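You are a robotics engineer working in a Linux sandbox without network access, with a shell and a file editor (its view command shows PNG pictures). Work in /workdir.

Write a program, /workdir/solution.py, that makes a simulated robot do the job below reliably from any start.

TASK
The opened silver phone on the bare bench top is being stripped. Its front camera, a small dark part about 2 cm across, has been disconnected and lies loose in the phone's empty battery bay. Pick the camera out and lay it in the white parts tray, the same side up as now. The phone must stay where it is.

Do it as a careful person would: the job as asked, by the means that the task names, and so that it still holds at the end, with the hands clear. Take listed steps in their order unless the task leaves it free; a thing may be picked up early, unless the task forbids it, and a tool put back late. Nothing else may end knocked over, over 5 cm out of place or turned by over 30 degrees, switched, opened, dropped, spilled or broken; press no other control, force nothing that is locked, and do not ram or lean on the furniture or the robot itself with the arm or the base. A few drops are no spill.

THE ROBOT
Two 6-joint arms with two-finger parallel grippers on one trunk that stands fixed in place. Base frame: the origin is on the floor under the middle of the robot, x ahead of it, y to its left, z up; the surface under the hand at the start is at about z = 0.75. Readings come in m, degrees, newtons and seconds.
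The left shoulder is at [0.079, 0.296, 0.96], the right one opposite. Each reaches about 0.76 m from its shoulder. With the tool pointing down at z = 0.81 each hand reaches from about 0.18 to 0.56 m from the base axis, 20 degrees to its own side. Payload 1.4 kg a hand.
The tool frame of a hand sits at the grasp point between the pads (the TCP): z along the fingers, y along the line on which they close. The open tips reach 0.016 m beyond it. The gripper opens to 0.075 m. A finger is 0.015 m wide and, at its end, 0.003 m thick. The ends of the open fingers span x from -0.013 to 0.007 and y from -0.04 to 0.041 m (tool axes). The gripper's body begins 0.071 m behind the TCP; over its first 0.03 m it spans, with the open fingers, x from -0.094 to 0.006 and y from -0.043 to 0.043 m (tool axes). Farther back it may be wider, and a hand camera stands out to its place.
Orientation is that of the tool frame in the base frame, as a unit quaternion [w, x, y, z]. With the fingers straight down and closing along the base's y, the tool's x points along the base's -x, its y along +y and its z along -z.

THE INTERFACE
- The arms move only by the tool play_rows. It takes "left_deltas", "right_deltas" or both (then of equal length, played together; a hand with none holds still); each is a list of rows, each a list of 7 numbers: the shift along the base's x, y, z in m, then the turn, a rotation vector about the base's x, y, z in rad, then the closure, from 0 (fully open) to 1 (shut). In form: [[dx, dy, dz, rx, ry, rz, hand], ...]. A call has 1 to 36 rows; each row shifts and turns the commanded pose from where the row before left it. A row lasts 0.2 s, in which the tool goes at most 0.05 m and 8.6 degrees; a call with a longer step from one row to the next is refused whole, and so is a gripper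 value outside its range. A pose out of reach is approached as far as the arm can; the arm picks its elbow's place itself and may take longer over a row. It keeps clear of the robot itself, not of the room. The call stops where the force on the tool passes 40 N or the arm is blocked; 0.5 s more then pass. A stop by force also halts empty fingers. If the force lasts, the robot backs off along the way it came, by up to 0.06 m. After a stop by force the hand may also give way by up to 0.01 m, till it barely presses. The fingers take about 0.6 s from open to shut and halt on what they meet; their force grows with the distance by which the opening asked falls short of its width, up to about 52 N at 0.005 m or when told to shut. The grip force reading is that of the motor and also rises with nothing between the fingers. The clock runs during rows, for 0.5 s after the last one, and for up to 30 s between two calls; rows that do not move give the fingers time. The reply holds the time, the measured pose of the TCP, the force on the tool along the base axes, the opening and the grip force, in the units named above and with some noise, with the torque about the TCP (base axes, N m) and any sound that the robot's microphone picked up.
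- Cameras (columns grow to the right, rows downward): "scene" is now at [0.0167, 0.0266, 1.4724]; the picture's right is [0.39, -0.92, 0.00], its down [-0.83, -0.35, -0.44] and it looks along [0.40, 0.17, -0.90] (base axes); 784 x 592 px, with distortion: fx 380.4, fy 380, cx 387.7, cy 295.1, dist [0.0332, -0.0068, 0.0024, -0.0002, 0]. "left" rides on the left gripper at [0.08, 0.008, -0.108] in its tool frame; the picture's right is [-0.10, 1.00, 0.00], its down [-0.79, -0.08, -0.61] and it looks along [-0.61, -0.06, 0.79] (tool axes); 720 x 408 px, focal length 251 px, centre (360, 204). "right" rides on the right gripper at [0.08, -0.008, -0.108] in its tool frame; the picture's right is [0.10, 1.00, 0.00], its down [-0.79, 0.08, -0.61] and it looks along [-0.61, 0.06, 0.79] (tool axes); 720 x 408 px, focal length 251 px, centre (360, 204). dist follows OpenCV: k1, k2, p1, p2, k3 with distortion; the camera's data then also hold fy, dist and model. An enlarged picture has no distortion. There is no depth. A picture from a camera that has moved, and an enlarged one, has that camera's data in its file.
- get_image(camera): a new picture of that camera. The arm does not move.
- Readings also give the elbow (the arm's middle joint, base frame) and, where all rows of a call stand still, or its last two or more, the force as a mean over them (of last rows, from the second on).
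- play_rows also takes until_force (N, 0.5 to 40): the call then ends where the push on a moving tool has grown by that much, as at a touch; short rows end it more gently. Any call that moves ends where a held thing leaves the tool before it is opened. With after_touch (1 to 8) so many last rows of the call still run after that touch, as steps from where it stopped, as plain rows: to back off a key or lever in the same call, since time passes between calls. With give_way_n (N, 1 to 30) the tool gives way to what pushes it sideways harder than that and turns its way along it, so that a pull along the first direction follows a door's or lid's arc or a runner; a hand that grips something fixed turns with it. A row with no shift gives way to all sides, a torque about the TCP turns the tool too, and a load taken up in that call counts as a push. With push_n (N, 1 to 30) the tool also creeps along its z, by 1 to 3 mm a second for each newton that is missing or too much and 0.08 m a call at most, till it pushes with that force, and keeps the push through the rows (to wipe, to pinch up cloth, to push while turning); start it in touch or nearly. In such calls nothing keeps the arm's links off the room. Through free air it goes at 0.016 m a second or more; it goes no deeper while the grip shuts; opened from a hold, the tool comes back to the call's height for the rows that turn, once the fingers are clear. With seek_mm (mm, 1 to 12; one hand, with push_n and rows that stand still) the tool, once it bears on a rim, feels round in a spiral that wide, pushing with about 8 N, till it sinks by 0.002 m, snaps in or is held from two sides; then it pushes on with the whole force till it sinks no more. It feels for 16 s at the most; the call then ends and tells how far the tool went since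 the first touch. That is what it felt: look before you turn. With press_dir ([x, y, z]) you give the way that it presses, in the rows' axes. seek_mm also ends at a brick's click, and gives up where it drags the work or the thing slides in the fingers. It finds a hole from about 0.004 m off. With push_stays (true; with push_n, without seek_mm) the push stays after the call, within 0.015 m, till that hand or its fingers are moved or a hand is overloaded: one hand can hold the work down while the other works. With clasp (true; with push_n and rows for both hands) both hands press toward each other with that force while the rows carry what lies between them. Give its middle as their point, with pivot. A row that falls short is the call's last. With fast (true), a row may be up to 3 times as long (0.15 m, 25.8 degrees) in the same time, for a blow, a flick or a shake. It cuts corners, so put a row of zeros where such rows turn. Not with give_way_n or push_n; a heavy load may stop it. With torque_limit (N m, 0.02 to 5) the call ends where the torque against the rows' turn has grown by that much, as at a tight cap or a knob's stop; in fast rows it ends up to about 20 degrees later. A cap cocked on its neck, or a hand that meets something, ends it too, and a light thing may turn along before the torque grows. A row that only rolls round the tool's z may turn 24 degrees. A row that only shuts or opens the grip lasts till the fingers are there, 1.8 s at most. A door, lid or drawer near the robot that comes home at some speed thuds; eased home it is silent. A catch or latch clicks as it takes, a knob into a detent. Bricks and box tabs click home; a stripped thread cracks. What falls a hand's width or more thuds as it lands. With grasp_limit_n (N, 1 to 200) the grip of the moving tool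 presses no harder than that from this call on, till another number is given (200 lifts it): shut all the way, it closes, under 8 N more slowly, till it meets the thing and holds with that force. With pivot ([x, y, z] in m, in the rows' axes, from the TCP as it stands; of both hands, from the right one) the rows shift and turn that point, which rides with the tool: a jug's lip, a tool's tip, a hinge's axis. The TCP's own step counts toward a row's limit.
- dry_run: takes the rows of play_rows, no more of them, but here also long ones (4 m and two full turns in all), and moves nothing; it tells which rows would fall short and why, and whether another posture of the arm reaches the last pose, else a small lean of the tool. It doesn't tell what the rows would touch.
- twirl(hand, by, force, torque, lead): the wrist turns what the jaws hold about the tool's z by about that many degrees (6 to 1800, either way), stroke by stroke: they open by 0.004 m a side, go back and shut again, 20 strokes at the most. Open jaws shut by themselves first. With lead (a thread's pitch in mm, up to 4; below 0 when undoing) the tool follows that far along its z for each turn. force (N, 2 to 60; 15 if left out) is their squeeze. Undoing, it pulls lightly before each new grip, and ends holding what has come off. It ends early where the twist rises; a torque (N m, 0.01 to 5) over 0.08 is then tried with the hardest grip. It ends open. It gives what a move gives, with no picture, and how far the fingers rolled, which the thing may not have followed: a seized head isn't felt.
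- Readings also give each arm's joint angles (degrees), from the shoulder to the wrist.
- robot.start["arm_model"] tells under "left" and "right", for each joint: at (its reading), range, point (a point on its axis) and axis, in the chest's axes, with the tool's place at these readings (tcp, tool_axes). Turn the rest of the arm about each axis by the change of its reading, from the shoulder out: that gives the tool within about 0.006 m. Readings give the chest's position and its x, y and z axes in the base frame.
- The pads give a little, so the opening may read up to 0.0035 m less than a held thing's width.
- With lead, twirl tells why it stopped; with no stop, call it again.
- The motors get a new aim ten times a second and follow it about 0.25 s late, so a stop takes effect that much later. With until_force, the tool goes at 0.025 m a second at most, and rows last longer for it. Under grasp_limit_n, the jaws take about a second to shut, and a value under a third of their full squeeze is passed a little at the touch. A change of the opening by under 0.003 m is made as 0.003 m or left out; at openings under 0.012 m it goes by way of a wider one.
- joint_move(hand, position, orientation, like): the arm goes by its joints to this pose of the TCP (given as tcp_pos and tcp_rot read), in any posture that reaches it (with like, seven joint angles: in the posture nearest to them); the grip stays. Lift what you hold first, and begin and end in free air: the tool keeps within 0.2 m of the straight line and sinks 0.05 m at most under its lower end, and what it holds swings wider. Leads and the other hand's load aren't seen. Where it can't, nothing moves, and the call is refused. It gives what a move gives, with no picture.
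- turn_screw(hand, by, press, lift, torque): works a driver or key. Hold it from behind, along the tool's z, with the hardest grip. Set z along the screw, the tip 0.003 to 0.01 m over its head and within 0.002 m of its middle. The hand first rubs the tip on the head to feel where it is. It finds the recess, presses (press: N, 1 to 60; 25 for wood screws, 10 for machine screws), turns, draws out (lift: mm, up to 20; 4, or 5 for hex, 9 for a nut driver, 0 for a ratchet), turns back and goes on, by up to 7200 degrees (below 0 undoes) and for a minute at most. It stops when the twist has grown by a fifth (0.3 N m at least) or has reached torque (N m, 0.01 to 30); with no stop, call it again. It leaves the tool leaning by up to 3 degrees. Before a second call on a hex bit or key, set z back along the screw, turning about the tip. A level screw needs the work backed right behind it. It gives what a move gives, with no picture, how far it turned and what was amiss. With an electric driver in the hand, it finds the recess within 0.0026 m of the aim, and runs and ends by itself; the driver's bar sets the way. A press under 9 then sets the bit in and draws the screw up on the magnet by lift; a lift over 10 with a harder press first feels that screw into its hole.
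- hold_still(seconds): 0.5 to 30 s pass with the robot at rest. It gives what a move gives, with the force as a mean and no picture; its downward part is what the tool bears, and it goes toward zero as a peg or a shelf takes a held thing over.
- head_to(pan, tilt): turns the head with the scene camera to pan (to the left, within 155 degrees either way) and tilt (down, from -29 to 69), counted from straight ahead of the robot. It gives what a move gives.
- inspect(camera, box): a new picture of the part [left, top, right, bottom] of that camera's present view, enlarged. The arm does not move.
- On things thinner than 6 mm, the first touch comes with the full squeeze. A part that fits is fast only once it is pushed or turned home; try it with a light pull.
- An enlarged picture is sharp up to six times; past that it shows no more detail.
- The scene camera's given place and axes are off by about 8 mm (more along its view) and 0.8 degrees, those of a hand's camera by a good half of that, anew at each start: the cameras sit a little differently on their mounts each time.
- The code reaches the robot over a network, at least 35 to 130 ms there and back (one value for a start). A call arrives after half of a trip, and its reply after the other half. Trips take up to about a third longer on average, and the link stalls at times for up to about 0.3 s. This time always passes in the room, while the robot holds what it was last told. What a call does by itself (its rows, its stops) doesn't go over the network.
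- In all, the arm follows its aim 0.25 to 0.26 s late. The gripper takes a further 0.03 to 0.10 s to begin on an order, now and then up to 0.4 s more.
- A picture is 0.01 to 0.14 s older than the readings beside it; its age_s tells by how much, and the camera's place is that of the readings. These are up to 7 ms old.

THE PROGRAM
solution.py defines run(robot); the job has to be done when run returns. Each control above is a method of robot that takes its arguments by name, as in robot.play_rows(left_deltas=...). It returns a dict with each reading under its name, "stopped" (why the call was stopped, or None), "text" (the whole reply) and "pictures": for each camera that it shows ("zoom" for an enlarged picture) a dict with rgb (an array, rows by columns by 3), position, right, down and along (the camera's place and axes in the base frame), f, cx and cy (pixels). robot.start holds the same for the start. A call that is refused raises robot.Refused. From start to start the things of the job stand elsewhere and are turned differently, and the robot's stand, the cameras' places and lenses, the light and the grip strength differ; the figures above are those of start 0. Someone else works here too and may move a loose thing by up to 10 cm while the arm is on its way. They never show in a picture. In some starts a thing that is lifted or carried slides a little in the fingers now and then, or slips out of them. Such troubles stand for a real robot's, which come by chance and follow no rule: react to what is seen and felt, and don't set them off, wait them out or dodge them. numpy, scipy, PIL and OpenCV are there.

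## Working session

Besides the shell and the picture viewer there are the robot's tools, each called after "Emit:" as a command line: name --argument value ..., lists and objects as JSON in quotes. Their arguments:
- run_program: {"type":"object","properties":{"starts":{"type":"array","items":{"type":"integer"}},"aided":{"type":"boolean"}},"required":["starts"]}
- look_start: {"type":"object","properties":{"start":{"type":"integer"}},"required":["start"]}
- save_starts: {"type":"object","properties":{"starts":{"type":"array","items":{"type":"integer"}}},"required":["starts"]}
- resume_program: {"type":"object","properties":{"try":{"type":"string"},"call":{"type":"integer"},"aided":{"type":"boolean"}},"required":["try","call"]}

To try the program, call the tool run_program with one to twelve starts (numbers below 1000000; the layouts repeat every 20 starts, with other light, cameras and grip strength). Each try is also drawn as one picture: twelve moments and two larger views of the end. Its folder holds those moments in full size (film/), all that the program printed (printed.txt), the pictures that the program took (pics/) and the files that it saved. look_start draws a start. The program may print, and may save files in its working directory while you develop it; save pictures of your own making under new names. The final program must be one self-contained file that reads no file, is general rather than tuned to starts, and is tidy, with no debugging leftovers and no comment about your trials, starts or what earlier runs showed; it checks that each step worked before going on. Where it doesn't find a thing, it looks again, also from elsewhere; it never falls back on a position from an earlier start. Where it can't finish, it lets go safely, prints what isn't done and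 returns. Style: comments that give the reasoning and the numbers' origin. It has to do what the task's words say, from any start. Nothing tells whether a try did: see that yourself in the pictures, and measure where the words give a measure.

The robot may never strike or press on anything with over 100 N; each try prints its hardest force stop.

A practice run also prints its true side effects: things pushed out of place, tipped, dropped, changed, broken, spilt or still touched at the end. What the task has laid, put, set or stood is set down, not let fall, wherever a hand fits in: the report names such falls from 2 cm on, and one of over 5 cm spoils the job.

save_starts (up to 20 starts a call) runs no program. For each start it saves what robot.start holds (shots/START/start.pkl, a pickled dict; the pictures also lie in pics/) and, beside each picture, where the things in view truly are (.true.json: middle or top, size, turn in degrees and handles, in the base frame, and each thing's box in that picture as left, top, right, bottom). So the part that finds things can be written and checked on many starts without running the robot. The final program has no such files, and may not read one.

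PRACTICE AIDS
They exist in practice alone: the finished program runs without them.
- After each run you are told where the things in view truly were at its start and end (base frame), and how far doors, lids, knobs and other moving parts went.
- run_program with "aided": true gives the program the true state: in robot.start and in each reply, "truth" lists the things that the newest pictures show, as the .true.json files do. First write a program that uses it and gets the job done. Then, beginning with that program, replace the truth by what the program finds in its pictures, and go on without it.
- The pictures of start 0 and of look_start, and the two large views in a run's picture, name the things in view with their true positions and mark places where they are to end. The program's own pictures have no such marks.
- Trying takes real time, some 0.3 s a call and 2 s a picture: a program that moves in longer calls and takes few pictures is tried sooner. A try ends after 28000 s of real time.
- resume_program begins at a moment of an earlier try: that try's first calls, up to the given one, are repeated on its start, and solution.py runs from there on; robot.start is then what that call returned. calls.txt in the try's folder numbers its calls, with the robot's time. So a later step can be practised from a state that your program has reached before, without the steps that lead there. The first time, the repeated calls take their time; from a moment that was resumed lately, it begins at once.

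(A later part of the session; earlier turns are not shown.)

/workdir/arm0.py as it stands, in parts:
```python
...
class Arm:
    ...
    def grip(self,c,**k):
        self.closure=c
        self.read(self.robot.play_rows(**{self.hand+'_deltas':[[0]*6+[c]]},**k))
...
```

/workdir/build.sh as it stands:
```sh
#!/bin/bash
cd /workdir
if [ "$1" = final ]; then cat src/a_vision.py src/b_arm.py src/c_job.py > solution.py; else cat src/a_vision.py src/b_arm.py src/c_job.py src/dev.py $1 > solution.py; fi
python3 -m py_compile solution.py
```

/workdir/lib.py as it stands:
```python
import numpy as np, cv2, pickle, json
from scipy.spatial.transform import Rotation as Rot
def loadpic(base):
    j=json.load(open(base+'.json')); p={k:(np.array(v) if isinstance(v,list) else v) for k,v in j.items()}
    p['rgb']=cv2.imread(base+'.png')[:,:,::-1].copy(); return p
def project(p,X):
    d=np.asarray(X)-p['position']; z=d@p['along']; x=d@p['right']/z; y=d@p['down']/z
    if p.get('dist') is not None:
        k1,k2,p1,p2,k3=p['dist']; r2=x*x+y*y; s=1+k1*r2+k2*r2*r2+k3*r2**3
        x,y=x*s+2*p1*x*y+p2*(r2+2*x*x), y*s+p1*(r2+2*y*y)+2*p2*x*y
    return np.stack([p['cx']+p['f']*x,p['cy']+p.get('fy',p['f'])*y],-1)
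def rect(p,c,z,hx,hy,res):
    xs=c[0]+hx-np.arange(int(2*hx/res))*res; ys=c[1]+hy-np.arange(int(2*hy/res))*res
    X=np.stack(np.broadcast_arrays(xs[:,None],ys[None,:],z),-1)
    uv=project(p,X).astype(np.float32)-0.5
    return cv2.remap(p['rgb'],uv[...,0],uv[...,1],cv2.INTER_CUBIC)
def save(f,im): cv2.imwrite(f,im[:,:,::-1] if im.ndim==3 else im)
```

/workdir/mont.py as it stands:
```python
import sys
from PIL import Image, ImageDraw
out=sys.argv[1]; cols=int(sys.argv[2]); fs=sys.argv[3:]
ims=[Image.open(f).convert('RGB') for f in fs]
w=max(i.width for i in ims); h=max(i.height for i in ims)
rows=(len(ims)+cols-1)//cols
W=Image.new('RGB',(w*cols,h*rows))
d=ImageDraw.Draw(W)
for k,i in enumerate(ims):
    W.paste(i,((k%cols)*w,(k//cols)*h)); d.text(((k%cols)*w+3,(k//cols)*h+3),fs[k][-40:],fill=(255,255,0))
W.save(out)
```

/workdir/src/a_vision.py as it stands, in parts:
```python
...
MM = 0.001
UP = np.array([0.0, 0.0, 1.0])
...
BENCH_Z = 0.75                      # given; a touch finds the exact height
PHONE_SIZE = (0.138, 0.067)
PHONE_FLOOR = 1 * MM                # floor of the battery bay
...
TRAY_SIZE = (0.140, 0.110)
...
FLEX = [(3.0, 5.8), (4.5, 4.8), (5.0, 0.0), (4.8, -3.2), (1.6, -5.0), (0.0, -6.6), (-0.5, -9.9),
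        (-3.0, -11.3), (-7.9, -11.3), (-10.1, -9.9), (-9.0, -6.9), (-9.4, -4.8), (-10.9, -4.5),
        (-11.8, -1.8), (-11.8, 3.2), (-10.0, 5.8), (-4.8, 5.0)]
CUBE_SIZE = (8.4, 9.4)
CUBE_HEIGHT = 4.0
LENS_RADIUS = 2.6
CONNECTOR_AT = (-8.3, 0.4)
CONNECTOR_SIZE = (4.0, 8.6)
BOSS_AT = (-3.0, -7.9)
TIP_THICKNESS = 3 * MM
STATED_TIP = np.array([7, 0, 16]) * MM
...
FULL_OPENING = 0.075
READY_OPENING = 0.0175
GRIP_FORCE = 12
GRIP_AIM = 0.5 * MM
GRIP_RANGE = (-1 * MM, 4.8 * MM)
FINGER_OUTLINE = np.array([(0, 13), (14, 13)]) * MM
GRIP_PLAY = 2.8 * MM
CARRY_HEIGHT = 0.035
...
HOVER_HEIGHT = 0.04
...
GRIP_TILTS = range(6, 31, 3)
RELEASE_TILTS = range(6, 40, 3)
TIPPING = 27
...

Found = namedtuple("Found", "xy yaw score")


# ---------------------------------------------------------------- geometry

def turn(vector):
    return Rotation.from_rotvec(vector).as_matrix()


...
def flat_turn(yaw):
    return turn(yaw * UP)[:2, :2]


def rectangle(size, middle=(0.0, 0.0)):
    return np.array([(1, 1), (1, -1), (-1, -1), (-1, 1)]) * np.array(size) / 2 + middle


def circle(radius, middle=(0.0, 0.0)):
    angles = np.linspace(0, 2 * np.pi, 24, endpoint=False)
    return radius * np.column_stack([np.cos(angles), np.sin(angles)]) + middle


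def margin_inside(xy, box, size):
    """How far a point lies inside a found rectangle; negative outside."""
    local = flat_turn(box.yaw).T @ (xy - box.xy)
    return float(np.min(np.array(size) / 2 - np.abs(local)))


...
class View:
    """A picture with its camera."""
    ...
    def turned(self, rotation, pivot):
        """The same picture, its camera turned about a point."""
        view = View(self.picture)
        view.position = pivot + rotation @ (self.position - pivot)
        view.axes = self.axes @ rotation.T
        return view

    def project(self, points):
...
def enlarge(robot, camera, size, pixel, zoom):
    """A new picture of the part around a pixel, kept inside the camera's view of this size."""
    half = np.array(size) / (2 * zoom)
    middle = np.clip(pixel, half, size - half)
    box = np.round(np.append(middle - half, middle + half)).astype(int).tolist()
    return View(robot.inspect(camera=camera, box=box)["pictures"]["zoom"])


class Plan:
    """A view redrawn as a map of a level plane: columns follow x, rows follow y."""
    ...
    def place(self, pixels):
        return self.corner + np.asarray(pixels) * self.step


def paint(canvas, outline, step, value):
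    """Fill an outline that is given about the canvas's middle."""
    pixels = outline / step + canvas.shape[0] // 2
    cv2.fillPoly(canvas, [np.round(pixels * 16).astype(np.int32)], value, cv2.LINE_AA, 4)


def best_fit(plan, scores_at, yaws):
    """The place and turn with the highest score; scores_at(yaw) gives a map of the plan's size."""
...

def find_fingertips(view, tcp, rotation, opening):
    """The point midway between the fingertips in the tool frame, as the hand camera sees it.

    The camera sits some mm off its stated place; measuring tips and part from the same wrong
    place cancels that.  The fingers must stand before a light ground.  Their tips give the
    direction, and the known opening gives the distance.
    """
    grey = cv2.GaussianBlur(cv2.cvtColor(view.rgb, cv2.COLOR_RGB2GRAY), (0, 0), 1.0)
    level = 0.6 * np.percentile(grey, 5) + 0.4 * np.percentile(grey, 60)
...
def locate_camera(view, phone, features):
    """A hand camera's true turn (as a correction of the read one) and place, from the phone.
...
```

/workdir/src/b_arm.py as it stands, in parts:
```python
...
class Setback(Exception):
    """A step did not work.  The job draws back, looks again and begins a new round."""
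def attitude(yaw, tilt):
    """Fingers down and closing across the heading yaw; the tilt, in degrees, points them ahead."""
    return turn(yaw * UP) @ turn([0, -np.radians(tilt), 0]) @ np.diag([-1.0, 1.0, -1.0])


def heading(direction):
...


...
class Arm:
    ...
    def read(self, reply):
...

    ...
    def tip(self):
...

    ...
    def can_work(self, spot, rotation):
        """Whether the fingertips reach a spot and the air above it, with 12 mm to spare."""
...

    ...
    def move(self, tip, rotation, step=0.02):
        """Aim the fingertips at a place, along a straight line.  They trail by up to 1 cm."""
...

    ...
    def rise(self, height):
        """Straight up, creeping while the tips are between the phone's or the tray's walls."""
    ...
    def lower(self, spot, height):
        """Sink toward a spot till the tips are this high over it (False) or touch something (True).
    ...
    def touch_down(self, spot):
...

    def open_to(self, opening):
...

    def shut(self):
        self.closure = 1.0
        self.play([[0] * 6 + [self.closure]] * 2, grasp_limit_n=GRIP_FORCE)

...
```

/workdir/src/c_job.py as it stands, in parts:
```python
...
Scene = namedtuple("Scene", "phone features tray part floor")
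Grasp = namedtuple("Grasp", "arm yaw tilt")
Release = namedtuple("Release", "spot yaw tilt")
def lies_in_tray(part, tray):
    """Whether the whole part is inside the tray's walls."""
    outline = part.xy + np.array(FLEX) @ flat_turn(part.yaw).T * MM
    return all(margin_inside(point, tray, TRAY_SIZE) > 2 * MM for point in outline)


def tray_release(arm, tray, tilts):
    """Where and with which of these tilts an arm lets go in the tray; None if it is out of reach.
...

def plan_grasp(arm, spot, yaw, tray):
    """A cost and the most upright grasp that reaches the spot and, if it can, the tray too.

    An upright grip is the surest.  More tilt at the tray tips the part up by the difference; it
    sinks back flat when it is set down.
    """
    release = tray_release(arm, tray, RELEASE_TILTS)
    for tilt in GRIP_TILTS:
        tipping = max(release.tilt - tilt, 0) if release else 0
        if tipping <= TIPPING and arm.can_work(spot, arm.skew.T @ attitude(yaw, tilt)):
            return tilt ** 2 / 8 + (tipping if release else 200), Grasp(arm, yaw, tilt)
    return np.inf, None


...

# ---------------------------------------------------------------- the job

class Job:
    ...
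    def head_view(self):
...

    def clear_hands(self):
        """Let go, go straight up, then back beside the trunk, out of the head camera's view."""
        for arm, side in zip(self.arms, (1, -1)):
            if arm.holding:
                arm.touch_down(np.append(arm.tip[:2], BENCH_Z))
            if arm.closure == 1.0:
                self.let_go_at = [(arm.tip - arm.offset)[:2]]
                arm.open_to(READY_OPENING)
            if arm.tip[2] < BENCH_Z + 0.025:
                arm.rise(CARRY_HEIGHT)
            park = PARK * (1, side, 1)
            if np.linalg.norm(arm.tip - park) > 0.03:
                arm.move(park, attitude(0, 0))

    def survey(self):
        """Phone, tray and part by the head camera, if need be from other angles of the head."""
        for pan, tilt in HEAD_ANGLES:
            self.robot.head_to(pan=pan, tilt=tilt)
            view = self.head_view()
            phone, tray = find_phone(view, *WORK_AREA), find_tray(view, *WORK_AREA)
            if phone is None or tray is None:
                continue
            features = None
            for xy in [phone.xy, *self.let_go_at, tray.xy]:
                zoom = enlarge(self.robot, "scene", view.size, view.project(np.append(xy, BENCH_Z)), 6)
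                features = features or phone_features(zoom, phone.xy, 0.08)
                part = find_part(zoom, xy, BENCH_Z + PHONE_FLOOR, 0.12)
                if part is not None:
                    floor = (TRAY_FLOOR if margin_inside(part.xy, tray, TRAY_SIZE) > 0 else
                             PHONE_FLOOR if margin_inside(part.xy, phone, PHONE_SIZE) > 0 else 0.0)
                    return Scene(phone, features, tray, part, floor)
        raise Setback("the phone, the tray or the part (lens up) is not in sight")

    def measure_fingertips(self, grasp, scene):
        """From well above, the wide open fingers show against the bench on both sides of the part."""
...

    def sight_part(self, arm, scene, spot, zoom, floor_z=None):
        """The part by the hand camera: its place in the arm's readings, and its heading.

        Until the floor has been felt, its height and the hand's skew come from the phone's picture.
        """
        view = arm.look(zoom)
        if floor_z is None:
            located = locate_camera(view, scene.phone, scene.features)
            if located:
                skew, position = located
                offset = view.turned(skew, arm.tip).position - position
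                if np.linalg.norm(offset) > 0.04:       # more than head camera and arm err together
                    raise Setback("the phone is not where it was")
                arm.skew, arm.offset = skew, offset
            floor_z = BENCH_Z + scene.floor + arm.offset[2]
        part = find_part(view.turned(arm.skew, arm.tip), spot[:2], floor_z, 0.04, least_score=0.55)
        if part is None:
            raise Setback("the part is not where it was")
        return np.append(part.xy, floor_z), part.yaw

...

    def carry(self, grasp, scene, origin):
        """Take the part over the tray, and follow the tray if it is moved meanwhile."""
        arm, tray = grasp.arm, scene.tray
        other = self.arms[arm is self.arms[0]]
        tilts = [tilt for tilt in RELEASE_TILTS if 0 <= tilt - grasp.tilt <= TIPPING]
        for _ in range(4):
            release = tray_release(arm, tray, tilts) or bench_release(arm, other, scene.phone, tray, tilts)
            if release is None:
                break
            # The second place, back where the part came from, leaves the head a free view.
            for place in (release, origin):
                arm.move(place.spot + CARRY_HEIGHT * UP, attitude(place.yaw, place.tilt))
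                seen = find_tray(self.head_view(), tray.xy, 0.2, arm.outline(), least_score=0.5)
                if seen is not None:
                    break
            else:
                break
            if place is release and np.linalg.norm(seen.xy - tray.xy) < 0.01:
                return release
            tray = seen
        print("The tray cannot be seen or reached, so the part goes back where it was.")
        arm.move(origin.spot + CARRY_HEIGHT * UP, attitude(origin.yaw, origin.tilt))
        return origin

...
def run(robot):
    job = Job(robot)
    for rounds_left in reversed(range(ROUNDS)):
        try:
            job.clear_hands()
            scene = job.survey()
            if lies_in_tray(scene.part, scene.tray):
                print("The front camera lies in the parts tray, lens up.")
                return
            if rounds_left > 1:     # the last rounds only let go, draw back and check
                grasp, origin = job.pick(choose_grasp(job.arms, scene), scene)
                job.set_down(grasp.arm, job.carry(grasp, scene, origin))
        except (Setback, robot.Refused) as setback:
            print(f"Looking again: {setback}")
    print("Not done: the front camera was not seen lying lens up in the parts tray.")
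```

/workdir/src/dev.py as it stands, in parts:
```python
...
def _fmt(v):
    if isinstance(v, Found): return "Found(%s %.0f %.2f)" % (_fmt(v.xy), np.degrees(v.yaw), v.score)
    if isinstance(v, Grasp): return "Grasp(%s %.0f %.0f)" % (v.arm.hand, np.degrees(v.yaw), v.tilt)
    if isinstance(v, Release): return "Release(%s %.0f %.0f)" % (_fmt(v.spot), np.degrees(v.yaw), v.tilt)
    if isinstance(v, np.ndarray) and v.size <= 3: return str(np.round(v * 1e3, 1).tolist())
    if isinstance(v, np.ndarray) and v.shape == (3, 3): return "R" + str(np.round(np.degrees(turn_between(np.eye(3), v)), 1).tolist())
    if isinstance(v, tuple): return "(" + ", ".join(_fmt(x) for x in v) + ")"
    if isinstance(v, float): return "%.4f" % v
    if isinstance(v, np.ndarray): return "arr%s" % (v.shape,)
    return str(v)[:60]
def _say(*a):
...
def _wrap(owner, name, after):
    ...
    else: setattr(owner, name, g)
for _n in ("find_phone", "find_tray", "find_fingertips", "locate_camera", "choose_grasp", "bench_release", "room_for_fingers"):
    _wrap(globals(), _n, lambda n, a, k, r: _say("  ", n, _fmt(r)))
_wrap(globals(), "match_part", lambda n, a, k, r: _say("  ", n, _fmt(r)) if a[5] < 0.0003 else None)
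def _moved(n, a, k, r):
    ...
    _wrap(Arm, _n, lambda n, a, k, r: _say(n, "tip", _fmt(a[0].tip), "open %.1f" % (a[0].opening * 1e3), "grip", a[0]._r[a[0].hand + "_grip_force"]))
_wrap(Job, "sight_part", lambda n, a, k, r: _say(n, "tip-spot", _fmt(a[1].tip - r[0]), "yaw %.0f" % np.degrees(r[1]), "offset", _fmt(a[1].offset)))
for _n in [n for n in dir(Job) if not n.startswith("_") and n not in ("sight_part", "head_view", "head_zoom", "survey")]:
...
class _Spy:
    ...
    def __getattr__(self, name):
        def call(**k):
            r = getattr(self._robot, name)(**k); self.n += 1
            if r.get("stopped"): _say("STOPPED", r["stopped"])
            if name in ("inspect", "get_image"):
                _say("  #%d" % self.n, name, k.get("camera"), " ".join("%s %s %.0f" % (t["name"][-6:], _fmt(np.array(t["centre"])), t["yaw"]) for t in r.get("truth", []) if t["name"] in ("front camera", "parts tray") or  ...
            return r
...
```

View /tmp/m.png

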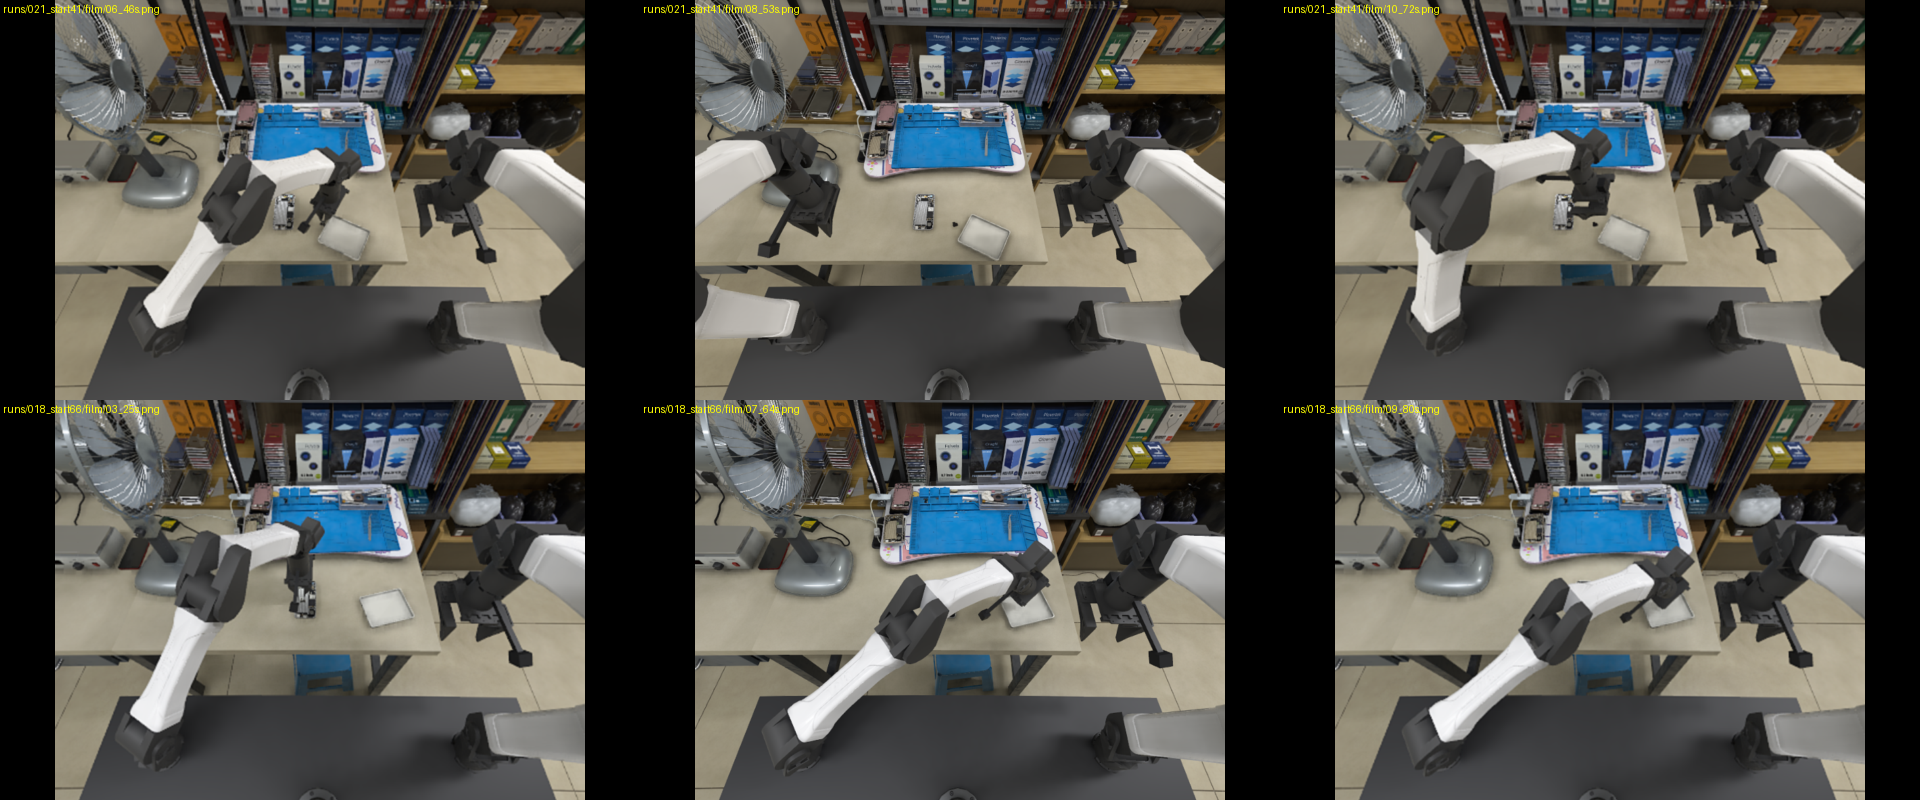

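```bash
cd /workdir && cat > src/exp5.py <<'E'

def run(robot):
    r=robot.get_image(camera="scene")
    robot.start.update({k:v for k,v in robot.hold_still(seconds=0.5).items() if k not in robot.start})
    job=Job(robot); arm,other=job.arms
    arm.open_to(0.017)
    arm.move(np.array([0.36,0.12,0.86]),attitude(np.radians(-120),0))
    v=job.head_view(); enlarge(robot,"scene",v.size,v.project(arm.tcp-0.07*arm.rotation[:,2]),3)
    arm.move(np.array([0.36,0.12,0.86]),attitude(np.radians(-120),-60))
    v=job.head_view(); enlarge(robot,"scene",v.size,v.project(arm.tcp-0.07*arm.rotation[:,2]),3)
    arm.move(np.array([0.36,0.10,0.86]),attitude(np.radians(0),0))
    other.move(np.array([0.36,-0.14,0.86]),attitude(np.radians(90),36))
    robot.get_image(camera="right")
    other.move(np.array([0.36,-0.14,0.86]),attitude(np.radians(-90),-30))
    robot.get_image(camera="right")
E
./build.sh src/exp5.py
```

```text
(no output)
```

Emit:
resume_program --try "020_start41" --call 48 --aided true

```text
start 41: the program crashed; ended at 68 s after 10 calls; force stops 0; side effects: front camera tipped; picture: runs/022_start41/film.png
truly, at the start (base frame, m): front camera middle [0.426, 0.099, 0.753], turned -90.0 degrees; white parts tray top [0.337, -0.108, 0.753], turned -27.0 degrees; opened phone middle [0.43, 0.09, 0.753], turned -90.0 degrees; speaker module middle [0.38, 0.07, 0.753], turned -90.0 degrees; parts tray middle [0.337, -0.108, 0.757], turned -27.0 degrees; logic board middle [0.439, 0.082, 0.753], turned -90.0 degrees; rear camera middle [0.491, 0.07, 0.753], turned -90.0 degrees; opened phone middle [0.697, 0.28, 0.8], turned -85.0 degrees
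truly, at the end (base frame, m): front camera middle [0.382, -0.015, 0.752], turned 21.0 degrees; white parts tray top [0.337, -0.108, 0.753], turned -27.0 degrees; opened phone middle [0.43, 0.09, 0.753], turned -90.0 degrees; speaker module middle [0.38, 0.07, 0.753], turned -90.0 degrees; logic board middle [0.44, 0.082, 0.753], turned -90.0 degrees; rear camera middle [0.491, 0.07, 0.753], turned -90.0 degrees; parts tray middle [0.337, -0.108, 0.757], turned -27.0 degrees; speaker module middle [0.649, 0.256, 0.8], turned -85.0 degrees; opened phone middle [0.697, 0.28, 0.8], turned -85.0 degrees; logic board middle [0.707, 0.273, 0.799], turned -85.0 degrees; opened phone middle [0.709, 0.278, 0.793], turned -81.0 degrees; mobile phone middle [0.71, 0.274, 0.786], turned -88.0 degrees; logic board middle [0.72, 0.271, 0.792], turned -81.0 degrees; repair mat middle [0.75, 0.0, 0.786], turned -88.0 degrees; tweezer arm middle [0.709, -0.136, 0.792], turned to 3.2 degrees (shut 0.0, open 3.0); curved tweezers middle [0.719, -0.139, 0.787], turned -5.0 degrees
truly, parts that move: fan dial turns from 0 (shut) to 120 (open) degrees: 0 at the start, 0 to 0 on the way, 0 at the end; fan rotor turns from 0 (shut) to 360 (open) degrees: -0.2 at the start, -0.2 to -0.2 on the way, -0.2 at the end; tilting fan head turns from 0 (shut) to 30 (open) degrees: -0 at the start, -0 to -0 on the way, -0 at the end; tweezer arm turns from 0 (shut) to 3 (open) degrees: 3.2 at the start, 3.2 to 3.2 on the way, 3.2 at the end; lamp switch turns from -12 (shut) to 12 (open) degrees: 12 at the start, 12 to 12 on the way, 12 at the end
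Traceback (most recent call last):
  File "solution.py", line 857, in run
    arm.move(np.array([0.36,0.10,0.86]),attitude(np.radians(0),0))
    ~~~~~~~~^^^^^^^^^^^^^^^^^^^^^^^^^^^^^^^^^^^^^^^^^^^^^^^^^^^^^^
  File "solution.py", line 812, in g
    r = f(*a, **k)
  File "solution.py", line 484, in move
    self.play([[*(np.append(shift, swing) / count).tolist(), self.closure]] * count)
    ~~~~~~~~~^^^^^^^^^^^^^^^^^^^^^^^^^^^^^^^^^^^^^^^^^^^^^^^^^^^^^^^^^^^^^^^^^^^^^^^
  File "solution.py", line 476, in play
    raise Setback(f"the {self.hand} arm: {reply['stopped'] or 'out of reach'}")
<run_path>.Setback: the left arm: out of reach
```

```bash
cd /workdir && python3 mont.py /tmp/m.png 2 $(ls runs/022_start41/pics/*zoom.png runs/022_start41/pics/*right.png)
```

```text
ls: cannot access 'runs/022_start41/pics/*right.png': No such file or directory
```

View /tmp/m.png

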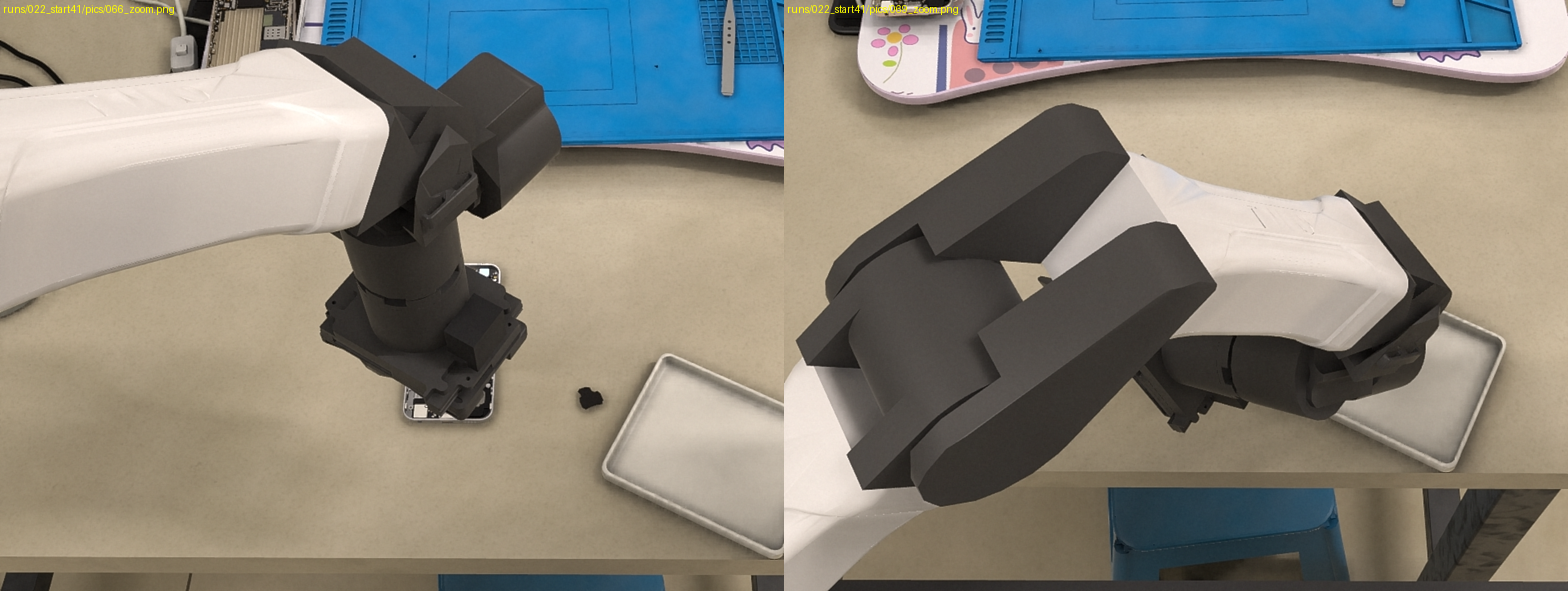

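```bash
cd /workdir && cp -r src src_020 && cat > t7.py <<'E'
import numpy as np, cv2, glob, sys
from lib import loadpic
exec(open('src/a_vision.py').read())
def draw_part(yaw, slope, step, mode):
    shades = np.full((int(0.036 / step) | 1,) * 2, 200, np.uint8)
    mask = np.zeros_like(shades)
    def layer(outline, height, shade):
        if mode=='down': outline=np.array(outline)*(1,-1)
        outline = (np.array(outline) @ flat_turn(yaw).T + height * slope) * MM
        paint(shades, outline, step, shade); paint(mask, outline, step, 255)
    if mode=='down':
        for height in np.linspace(0, CUBE_HEIGHT, 6): layer(rectangle(CUBE_SIZE), height, 130)
        layer(FLEX,CUBE_HEIGHT,0)
    else:
        layer(FLEX, 0.3, 0)
        layer(rectangle(CONNECTOR_SIZE, CONNECTOR_AT), 1.3, 180)
        layer(rectangle(np.array(CONNECTOR_SIZE) - 1.5, CONNECTOR_AT), 1.3, 0)
        layer(circle(1.1, BOSS_AT), 0.8, 160)
        for height in np.linspace(0.4, CUBE_HEIGHT, 6): layer(rectangle(CUBE_SIZE), height, 130)
        layer(rectangle(CUBE_SIZE), CUBE_HEIGHT, 210)
        layer(circle(LENS_RADIUS), CUBE_HEIGHT + 0.2, 0)
    rim = cv2.getStructuringElement(cv2.MORPH_ELLIPSE, (int(3 * MM / step) | 1,) * 2)
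    if mode!='inner': mask=cv2.dilate(mask, rim)
    return shades.astype(np.float32), (mask > 127).astype(np.float32)
def maps(view, xy, floor_z, radius, yaws, step, mode):
    border = int(0.036 / step) // 2
    plan = Plan(view, xy, floor_z, radius + border * step, step)
    shades = np.log(plan.rgb.mean(-1, dtype=np.float32) + 15); shades -= shades.mean()
    slope = view.slope(xy, floor_z)
    def scores_at(yaw):
        drawn, mask = draw_part(yaw, slope, step, mode)
        drawn = mask * (drawn - np.average(drawn, weights=mask)); mask /= mask.sum()
        spread = cv2.filter2D(shades ** 2, -1, mask) - cv2.filter2D(shades, -1, mask) ** 2
        scores = cv2.filter2D(shades, -1, drawn) / np.sqrt(np.maximum(spread, 0.05) * np.count_nonzero(mask) * np.sum(drawn ** 2))
        return np.pad((scores * plan.seen)[border:-border, border:-border], border)
    return plan,np.array([scores_at(y) for y in yaws])
def tops(view,xy,z,radius,mode,n=3):
    yaws=np.radians(np.arange(0,360,10))
    plan,S=maps(view,xy,z,radius,yaws,0.5*MM,mode); M=S.max(0); A=S.argmax(0); out=[]
    for k in range(n):
        _,s,_,p=cv2.minMaxLoc(M); y=yaws[A[p[1],p[0]]]; cv2.circle(M,p,20,0,-1)
        ys=y+np.radians(np.arange(-10,11,2)); pl,F=maps(view,plan.place(p),z,3*MM,ys,0.15*MM,mode)
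        i=np.unravel_index(F.argmax(),F.shape)
        out.append("(%.0f,%.0f) %.0f %.2f/%.2f"%(*(pl.place((i[2],i[1]))*1e3),np.degrees(ys[i[0]]),s,F.max()))
    return out
if __name__=='__main__':
  for f in ['runs/020_start42/pics/006_zoom','runs/020_start42/pics/066_zoom','runs/020_start41/pics/293_zoom','runs/020_start44/pics/290_zoom','runs/020_start44/pics/006_zoom']:
    v=View(loadpic(f)); r=v.axes[2]+((v.size/2-v.middle)/v.focal)@v.axes[:2]; xy=(v.position+r*(0.751-v.position[2])/r[2])[:2]
    print(f)
    for mode in ('up','inner','down'): print('  ',mode,tops(v,xy,0.751,0.12,mode))
E
python3 t7.py
```

```text
runs/020_start42/pics/006_zoom
   up ['(487,90) -2 0.78/0.82', '(519,47) 278 0.52/0.52', '(435,59) -10 0.48/0.48']
   inner ['(487,90) -2 0.74/0.80', '(437,60) 324 0.61/0.61', '(519,47) 266 0.60/0.59']
   down ['(530,77) 154 0.56/0.56', '(535,87) 94 0.55/0.54', '(479,83) 272 0.54/0.54']
runs/020_start42/pics/066_zoom
   up ['(485,99) 344 0.56/0.56', '(519,47) 278 0.52/0.52', '(480,94) 236 0.49/0.48']
   inner ['(437,59) 324 0.61/0.61', '(519,47) 276 0.59/0.59', '(488,-29) 270 0.59/0.55']
   down ['(481,99) 42 0.88/0.88', '(473,100) 170 0.68/0.73', '(530,77) 154 0.55/0.55']
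runs/020_start41/pics/293_zoom
   up ['(381,8) 2 0.62/0.59', '(377,1) 250 0.52/0.53', '(456,80) 280 0.51/0.49']
   inner ['(374,90) 326 0.60/0.61', '(457,80) 272 0.58/0.56', '(386,3) 306 0.57/0.58']
   down ['(375,2) 292 0.93/0.95', '(378,9) 62 0.64/0.75', '(466,109) 154 0.55/0.55']
runs/020_start44/pics/290_zoom
   up ['(426,80) 350 0.53/0.55', '(455,98) 86 0.47/0.41', '(384,104) 350 0.45/0.43']
   inner ['(426,80) 348 0.74/0.81', '(378,83) 332 0.60/0.61', '(369,123) 92 0.54/0.58']
   down ['(471,104) 158 0.53/0.53', '(368,80) 312 0.52/0.49', '(476,114) 96 0.51/0.52']
runs/020_start44/pics/006_zoom
   up ['(431,115) 0 0.80/0.83', '(458,98) 86 0.46/0.41', '(387,104) 350 0.45/0.43']
   inner ['(431,115) 0 0.77/0.82', '(380,83) 326 0.60/0.61', '(371,122) 92 0.53/0.60']
   down ['(423,108) 276 0.55/0.55', '(479,114) 96 0.53/0.53', '(371,79) 310 0.51/0.49']
```

```bash
cd /workdir && cat > t8.py <<'E'
from t7 import *
import json
from multiprocessing import Pool
def job(f):
    v=View(loadpic(f)); r=v.axes[2]+((v.size/2-v.middle)/v.focal)@v.axes[:2]; xy=(v.position+r*(0.751-v.position[2])/r[2])[:2]
    return f[5:22]+' '.join(m+' '+' '.join(t.split()[-1] for t in tops(v,xy,0.751,0.12,m,2)) for m in ('up','inner','down'))
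fs=[];seen=set()
for d in sorted(glob.glob('runs/01*'))[::-1]:
    s=d.split('start')[1]
    if s in seen: continue
    z=[f[:-5] for f in sorted(glob.glob(d+'/pics/*zoom.json')) if json.load(open(f))['position'][2]>1.2]
    if z: seen.add(s); fs+=[z[0]]+([z[-1]] if len(z)>1 else [])
cv2.setNumThreads(1)
with Pool(4) as p:
    for l in p.map(job,fs): print(l)
E
nproc; time python3 t8.py
```

```text
2
019_start46/pics/up 0.80/0.85 0.48/0.47 inner 0.77/0.84 0.61/0.62 down 0.56/0.57 0.54/0.54
019_start46/pics/up 0.79/0.83 0.50/0.49 inner 0.75/0.81 0.61/0.61 down 0.55/0.55 0.55/0.55
019_start43/pics/up 0.75/0.76 0.49/0.48 inner 0.73/0.75 0.62/0.56 down 0.57/0.58 0.54/0.54
019_start43/pics/up 0.71/0.75 0.50/0.49 inner 0.67/0.73 0.63/0.56 down 0.57/0.57 0.55/0.54
018_start66/pics/up 0.81/0.83 0.48/0.40 inner 0.78/0.80 0.60/0.61 down 0.55/0.54 0.52/0.53
018_start66/pics/up 0.84/0.84 0.51/0.49 inner 0.79/0.81 0.62/0.62 down 0.66/0.62 0.53/0.52
018_start63/pics/up 0.76/0.80 0.48/0.48 inner 0.71/0.77 0.61/0.56 down 0.54/0.52 0.53/0.53
018_start63/pics/up 0.86/0.87 0.50/0.46 inner 0.80/0.83 0.63/0.59 down 0.64/0.62 0.48/0.46
018_start39/pics/up 0.80/0.84 0.47/0.45 inner 0.76/0.81 0.60/0.60 down 0.55/0.56 0.53/0.51
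018_start39/pics/up 0.82/0.88 0.53/0.51 inner 0.74/0.82 0.63/0.61 down 0.65/0.65 0.58/0.59
017_start60/pics/up 0.80/0.79 0.50/0.48 inner 0.77/0.77 0.61/0.57 down 0.57/0.56 0.55/0.53
017_start60/pics/up 0.77/0.80 0.49/0.48 inner 0.71/0.78 0.61/0.60 down 0.56/0.56 0.56/0.53
017_start37/pics/up 0.82/0.83 0.49/0.48 inner 0.79/0.82 0.60/0.61 down 0.55/0.56 0.54/0.54
017_start37/pics/up 0.80/0.84 0.51/0.50 inner 0.75/0.82 0.61/0.61 down 0.56/0.57 0.55/0.52
016_start40/pics/up 0.80/0.84 0.50/0.48 inner 0.76/0.82 0.62/0.60 down 0.55/0.55 0.55/0.55
016_start40/pics/up 0.79/0.84 0.50/0.49 inner 0.76/0.81 0.61/0.59 down 0.55/0.55 0.55/0.56
016_start26/pics/up 0.82/0.84 0.47/0.40 inner 0.79/0.82 0.60/0.61 down 0.55/0.54 0.55/0.55
016_start26/pics/up 0.80/0.82 0.48/0.40 inner 0.77/0.81 0.61/0.61 down 0.56/0.54 0.54/0.54
013_start34/pics/up 0.77/0.82 0.49/0.46 inner 0.73/0.80 0.60/0.62 down 0.56/0.57 0.54/0.53
013_start34/pics/up 0.82/0.86 0.50/0.49 inner 0.76/0.82 0.66/0.61 down 0.64/0.63 0.60/0.60
013_start28/pics/up 0.80/0.83 0.49/0.47 inner 0.76/0.82 0.59/0.61 down 0.56/0.55 0.55/0.56
013_start28/pics/up 0.84/0.84 0.51/0.46 inner 0.76/0.80 0.62/0.58 down 0.64/0.63 0.49/0.50
013_start23/pics/up 0.75/0.80 0.50/0.50 inner 0.71/0.77 0.61/0.56 down 0.57/0.57 0.56/0.56
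013_start23/pics/up 0.83/0.87 0.50/0.47 inner 0.76/0.83 0.62/0.58 down 0.66/0.65 0.50/0.49
real	1m32.402s
user	2m28.966s
sys	0m11.650s
```

```bash
cd /workdir && python3 - <<'E'
import re
p='src/a_vision.py'; s=open(p).read()
a=s.index('def draw_part('); b=s.index('def find_fingertips(')
s=s[:a]+'''def part_points(points, yaw, lens_up):
    """Points of the part (mm) as offsets on the bench; lying on its lens, it shows mirrored."""
    return np.array(points) * (1, 1 if lens_up else -1) @ flat_turn(yaw).T * MM


def draw_part(look, yaw, slope, step):
    """How the part shows in a plan of the floor it lies on: its shades, and the mask that counts."""
    shades = np.full((int(0.036 / step) | 1,) * 2, 200, np.uint8)
    mask = np.zeros_like(shades)
    layers = [(FLEX, 0.3, 0),       # outline, height, shade
              (rectangle(CONNECTOR_SIZE, CONNECTOR_AT), 1.3, 180),
              (rectangle(np.array(CONNECTOR_SIZE) - 1.5, CONNECTOR_AT), 1.3, 0),
              (circle(1.1, BOSS_AT), 0.8, 160),
              *((rectangle(CUBE_SIZE), height, 130) for height in np.linspace(0.4, CUBE_HEIGHT, 6)),
              (rectangle(CUBE_SIZE), CUBE_HEIGHT, 210),
              (circle(LENS_RADIUS), CUBE_HEIGHT + 0.2, 0)]
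    if not look.lens_up:
        layers = [(outline, CUBE_HEIGHT + 0.3 - height, shade) for outline, height, shade in layers[::-1]]
    for outline, height, shade in layers:
        outline = part_points(outline, yaw, look.lens_up) + height * MM * slope
        paint(shades, outline, step, shade)
        paint(mask, outline, step, 255)
    rim = cv2.getStructuringElement(cv2.MORPH_ELLIPSE, (int(2 * look.rim / step) | 1,) * 2)
    return shades.astype(np.float32), (cv2.dilate(mask, rim) > 127).astype(np.float32)


def match_part(view, look, spot, radius, yaws, step):
    """Best normalised correlation with the drawn part.  Logs of the shades tame metal's glints."""
    border = int(0.036 / step) // 2
    plan = Plan(view, spot[:2], spot[2], radius + border * step, step)
    shades = np.log(plan.rgb.mean(-1, dtype=np.float32) + 15)
    shades -= shades.mean()
    slope = view.slope(spot[:2], spot[2])

    def scores_at(yaw):
        drawn, mask = draw_part(look, yaw, slope, step)
        drawn = mask * (drawn - np.average(drawn, weights=mask))
        mask /= mask.sum()
        spread = cv2.filter2D(shades ** 2, -1, mask) - cv2.filter2D(shades, -1, mask) ** 2
        # The floor under the spread keeps faint stains on a blank surface from scoring.
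        scores = cv2.filter2D(shades, -1, drawn) / np.sqrt(
            np.maximum(spread, 0.05) * np.count_nonzero(mask) * np.sum(drawn ** 2))
        return np.pad((scores * plan.seen)[border:-border, border:-border], border)

    return best_fit(plan, scores_at, yaws)


def fit_part(view, look, spot, radius, yaw=0.0, swing=180):
    """The best match within radius of a spot and swing degrees of yaw: first coarsely, then finely."""
    fit = match_part(view, look, spot, radius, yaw + np.radians(np.arange(-swing, swing, 10)), 0.5 * MM)
    return match_part(view, look, np.append(fit.xy, spot[2]), 3 * MM,
                      fit.yaw + np.radians(np.arange(-10, 11, 2)), 0.15 * MM)


def find_part(view, xy, radius):
    """The part in a head picture, in whichever of its looks passes its mark by most."""
    fits = [(fit_part(view, look, np.append(xy, BENCH_Z + PHONE_FLOOR), radius), look) for look in LOOKS]
    fit, look = max(fits, key=lambda pair: pair[0].score - pair[1].least_score)
    return Part(fit.xy, fit.yaw, look) if fit.score > look.least_score else None


'''+s[b:]
s=s.replace('''Found = namedtuple("Found", "xy yaw score")
''','''Found = namedtuple("Found", "xy yaw score")
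Part = namedtuple("Part", "xy yaw look")
Look = namedtuple("Look", "lens_up rim least_score")
LOOKS = (Look(True, 1.5 * MM, 0.65), Look(True, 0, 0.68), Look(False, 1.5 * MM, 0.72))
Grip = namedtuple("Grip", "turn middle width handicap")
FINGER_GAP = 4 * MM
BOARD_TOP = 5 * MM
''')
open(p,'w').write(s)

p='src/c_job.py'; s=open(p).read()
s=s.replace('Grasp = namedtuple("Grasp", "arm yaw tilt")','Grasp = namedtuple("Grasp", "arm grip yaw tilt")')
s=s.replace('''    outline = part.xy + np.array(FLEX) @ flat_turn(part.yaw).T * MM
    return all(margin_inside(point, tray, TRAY_SIZE) > 2 * MM for point in outline)''','''    outline = part.xy + part_points(FLEX, part.yaw, part.look.lens_up)
    return all(margin_inside(point, tray, TRAY_SIZE) > 2 * MM for point in outline)


def grip_place(part, grip):
    """Where the fingertips go for a grip, and their heading."""
    ahead = part_points((np.cos(grip.turn), np.sin(grip.turn)), part.yaw, part.look.lens_up)
    return part.xy + part_points(grip.middle, part.yaw, part.look.lens_up), heading(ahead)''')
open(p,'w').write(s)
E
sed -n 1,12p src/c_job.py
```

```text
# ---------------------------------------------------------------- planning

Scene = namedtuple("Scene", "phone features tray part floor")
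Grasp = namedtuple("Grasp", "arm grip yaw tilt")
Release = namedtuple("Release", "spot yaw tilt")


def lies_in_tray(part, tray):
    """Whether the whole part is inside the tray's walls."""
    outline = part.xy + part_points(FLEX, part.yaw, part.look.lens_up)
```

```bash
cd /workdir && python3 - <<'E'
p='src/a_vision.py'; s=open(p).read()
s=s.replace('''FINGER_GAP = 4 * MM
''','''CUBE_GRIP = Grip(0, (0, 0), 9.4 * MM, 0)
WING_AHEAD = Grip(-np.pi / 2, (-3.4, 3.5), 16.8 * MM, 80)
WING_BEHIND = Grip(np.pi / 2, (-3.4, -2.5), 16.8 * MM, 80)
FINGER_GAP = 4 * MM
''').replace("READY_OPENING = 0.0175\n","").replace("FINGER_OUTLINE = np.array([(0, 13), (14, 13)]) * MM\n","FINGER_WIDTH = 15 * MM\n")
open(p,'w').write(s)

p='src/c_job.py'; s=open(p).read()
a=s.index('def plan_grasp('); b=s.index('# ---------------------------------------------------------------- the job')
s=s[:a]+'''def plan_grasp(arm, grip, spot, yaw, tray):
    """A cost and the most upright grasp that reaches the spot and, if it can, the tray too.

    An upright grip is the surest.  More tilt at the tray tips the part up by the difference; it
    sinks back flat when it is set down.
    """
    release = tray_release(arm, tray, RELEASE_TILTS)
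    for tilt in GRIP_TILTS:
        tipping = max(release.tilt - tilt, 0) if release else 0
        if tipping <= TIPPING and arm.can_work(spot, arm.skew.T @ attitude(yaw, tilt)):
            return tilt ** 2 / 8 + (tipping if release else 200), Grasp(arm, grip, yaw, tilt)
    return np.inf, None


def room_for_fingers(scene, grip):
    """The least distance from the half open fingers to a wall of phone or tray; negative if they hit it."""
    xy, yaw = grip_place(scene.part, grip)
    span = grip.width + 2 * (FINGER_GAP + TIP_THICKNESS)
    corners = xy + rectangle((FINGER_WIDTH, span), (FINGER_WIDTH / 2, 0)) @ flat_turn(yaw).T
    return min(np.sign(margin_inside(scene.part.xy, box, size)) * margin_inside(corner, box, size)
               for box, size in ((scene.phone, PHONE_SIZE), (scene.tray, TRAY_SIZE)) for corner in corners)


def choose_grasp(arms, scene):
    """The best hand and grip.  The cube's free sides are gripped, unless a wall is in the way."""
    options = []
    for grip in (CUBE_GRIP, WING_AHEAD, WING_BEHIND):
        xy, yaw = grip_place(scene.part, grip)
        handicap = grip.handicap + 40 * max(2 - room_for_fingers(scene, grip) / MM, 0)
        for arm in arms:
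            cost, grasp = plan_grasp(arm, grip, np.append(xy, BENCH_Z + scene.floor) + arm.offset, yaw, scene.tray)
            options.append((cost + handicap, grasp))
    _, grasp = min(options, key=lambda option: option[0])
    if grasp is None:
        raise Setback("neither hand reaches the part")
    return grasp


'''+s[b:]
s=s.replace('''                arm.open_to(READY_OPENING)
            if arm.tip''','''                arm.let_go()
            if arm.tip''')
s=s.replace("find_part(zoom, xy, BENCH_Z + PHONE_FLOOR, 0.12)","find_part(zoom, xy, 0.12)").replace("the part (lens up) is not","the part is not")
a=s.index('    def sight_part('); b=s.index('    def carry(')
s=s[:a]+'''    def sight_part(self, grasp, scene, spot, zoom, floor_z=None):
        """The part by the hand camera: the grip's place in the arm's readings, and its heading.

        Until the floor has been felt, its height and the hand's skew come from the phone's picture.
        """
        arm, look = grasp.arm, scene.part.look
        view = arm.look(zoom)
        if floor_z is None:
            located = locate_camera(view, scene.phone, scene.features)
            if located:
                skew, position = located
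                offset = view.turned(skew, arm.tip).position - position
                if np.linalg.norm(offset) > 0.04:       # more than head camera and arm err together
                    raise Setback("the phone is not where it was")
                arm.skew, arm.offset = skew, offset
            floor_z = BENCH_Z + scene.floor + arm.offset[2]
        fit = fit_part(view.turned(arm.skew, arm.tip), look, np.append(spot[:2], floor_z), 0.04, scene.part.yaw, 30)
        if fit.score < look.least_score - 0.1:      # the fingers hide some of it
            raise Setback("the part is not where it was")
        xy, yaw = grip_place(Part(fit.xy, fit.yaw, look), grasp.grip)
        return np.append(xy, floor_z), yaw

    def approach(self, grasp, scene):
        """Bring the half open fingers over the part, looking twice on the way."""
        arm = grasp.arm
        if arm.tip_in_tool is STATED_TIP:
            self.measure_fingertips(grasp, scene)
        arm.open_to(grasp.grip.width + 2 * FINGER_GAP)
        xy, yaw = grip_place(scene.part, grasp.grip)
        spot = np.append(xy, BENCH_Z + scene.floor) + arm.offset
        for height, zoom in ((HOVER_HEIGHT, 2), (0.022, 3)):
            _, grasp = plan_grasp(arm, grasp.grip, spot, yaw, scene.tray)
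            if grasp is None:
                raise Setback("the part is out of reach")
            arm.move(spot + height * UP, arm.skew.T @ attitude(yaw, grasp.tilt))
            spot, yaw = self.sight_part(grasp, scene, spot, zoom)
        return grasp, spot

    def straddle(self, grasp, scene, spot):
        """Set the fingertips on the floor on both sides of the part; gives the floor's height."""
        arm, frame, floor_z = grasp.arm, turn(grasp.yaw * UP), None
        aim = GRIP_AIM * frame[:, 0]
        for _ in range(4):
            arm.lower(spot + aim, 0.01)
            spot, _ = self.sight_part(grasp, scene, spot, 3, floor_z)
            if floor_z is None:
                arm.touch_down(spot + aim)
            else:
                arm.lower(spot + aim, 1 * MM)       # no second push, which can make the tips slide
            spot, _ = self.sight_part(grasp, scene, spot, 3, floor_z or arm.tip[2])
            along, across, height = (arm.tip - spot) @ frame
            if abs(across) < GRIP_PLAY:             # so neither finger stands on the part
                floor_z = spot[2]
                if GRIP_RANGE[0] < along < GRIP_RANGE[1] and height < 1.5 * MM:
                    return floor_z
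            arm.rise(0.01)
        raise Setback("the fingers did not come down beside the part")

    def pick(self, grasp, scene):
        """Grip the part and lift it; gives the grasp as made and the way to put it back."""
        arm = grasp.arm
        grasp, spot = self.approach(grasp, scene)
        floor_z = self.straddle(grasp, scene, spot)
        arm.offset[2] = floor_z - BENCH_Z - scene.floor
        origin = Release(np.append(arm.tip[:2], floor_z), grasp.yaw, grasp.tilt)
        arm.shut()
        if abs(arm.opening - grasp.grip.width) > 2.5 * MM:
            arm.let_go()
            raise Setback("the fingers did not close on the part")
        arm.rise(CARRY_HEIGHT)
        if not arm.holding:
            raise Setback("the part slipped out of the fingers")
        return grasp, origin

'''+s[b:]
s=s.replace("arm.open_to(READY_OPENING)","arm.let_go()")
s=s.replace("if lies_in_tray(scene.part, scene.tray):","if scene.part.look.lens_up and lies_in_tray(scene.part, scene.tray):")
open(p,'w').write(s)

p='src/b_arm.py'; s=open(p).read()
s=s.replace('''    def shut(self):''','''    def let_go(self):
        self.open_to(self.opening + 2 * FINGER_GAP)

    def shut(self):''')
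open(p,'w').write(s)

p='src/dev.py'; s=open(p).read()
s=s.replace('''"Grasp(%s %.0f %.0f)" % (v.arm.hand, np.degrees(v.yaw), v.tilt)''','''"Grasp(%s %.0f %.0f g%.0f)" % (v.arm.hand, np.degrees(v.yaw), v.tilt, np.degrees(v.grip.turn))
    if isinstance(v, Part): return "Part(%s %.0f %s)" % (_fmt(v.xy), np.degrees(v.yaw), LOOKS.index(v.look))''')
s=s.replace('''_wrap(globals(), "match_part", lambda n, a, k, r: _say("  ", n, _fmt(r)) if a[5] < 0.0003 else None)''','''_wrap(globals(), "fit_part", lambda n, a, k, r: _say("  ", n, LOOKS.index(a[1]), _fmt(r)))''')
s=s.replace('"find_phone", ','"find_phone", "find_part", ')
s=s.replace('''_say(n, "tip-spot", _fmt(a[1].tip - r[0]), "yaw %.0f" % np.degrees(r[1]), "offset", _fmt(a[1].offset))''','''_say(n, "tip-spot", _fmt((a[1].arm.tip - r[0]) @ turn(a[1].yaw * UP)), "yaw %.0f" % np.degrees(r[1]), "offset", _fmt(a[1].arm.offset))''')
s=s.replace('''"%s %s %.0f" % (t["name"][-6:], _fmt(np.array(t["centre"])), t["yaw"])''','''"%s %s %.0f t%s" % (t["name"][-6:], _fmt(np.array(t["centre"])), t["yaw"], t.get("tilt"))''')
s=s.replace('''def run(robot):
    t = _time''','''def _resumed(robot):
    if "left_tcp_pos" not in robot.start or "right_tcp_pos" not in robot.start:
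        robot.start.update({k: v for k, v in robot.hold_still(seconds=0.5).items() if k not in robot.start})
def run(robot):
    _resumed(robot)
    t = _time''')
open(p,'w').write(s)
E
cat > src/exp5.py <<'E'

def _tilt(robot,arm,label):
    r=robot.inspect(camera=arm.hand,box=[260,95,460,215])
    t=[t for t in r.get("truth",[]) if t["name"]=="front camera"]
    t=t[0] if t else {}
    print(label,"tilt",t.get("tilt"),"z",t.get("foot_top_z"),"tip",_fmt(arm.tip),"F",arm._r[arm.hand+"_wrist_force"],"op %.1f"%(arm.opening*1e3))
def _exp(robot):
    job=Job(robot); job.clear_hands(); scene=job.survey(); arm=job.arms[0]
    xy,yaw=grip_place(scene.part,WING_AHEAD)
    print(_fmt(scene.part),np.degrees(yaw))
    grasp,origin=job.pick(Grasp(arm,WING_AHEAD,yaw,6),scene)
    _tilt(robot,arm,"lifted")
    spot=np.append([0.36,0.2],BENCH_Z)+arm.offset; yaw=np.radians(-20); ahead=turn(yaw*UP)[:,0]
    arm.move(spot+CARRY_HEIGHT*UP,attitude(yaw,6))
    arm.move(spot+0.022*UP,attitude(yaw,39)); _tilt(robot,arm,"tilted")
    arm.touch_down(spot); _tilt(robot,arm,"touched")
    for k in range(9):
        arm.move(arm.aimed_tip-0.004*ahead-0.001*UP,arm.aim[1]); _tilt(robot,arm,"drag")
    arm.let_go(); _tilt(robot,arm,"open"); arm.rise(CARRY_HEIGHT)
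_run=_exp
E
./build.sh src/exp5.py
```

```text
(no output)
```

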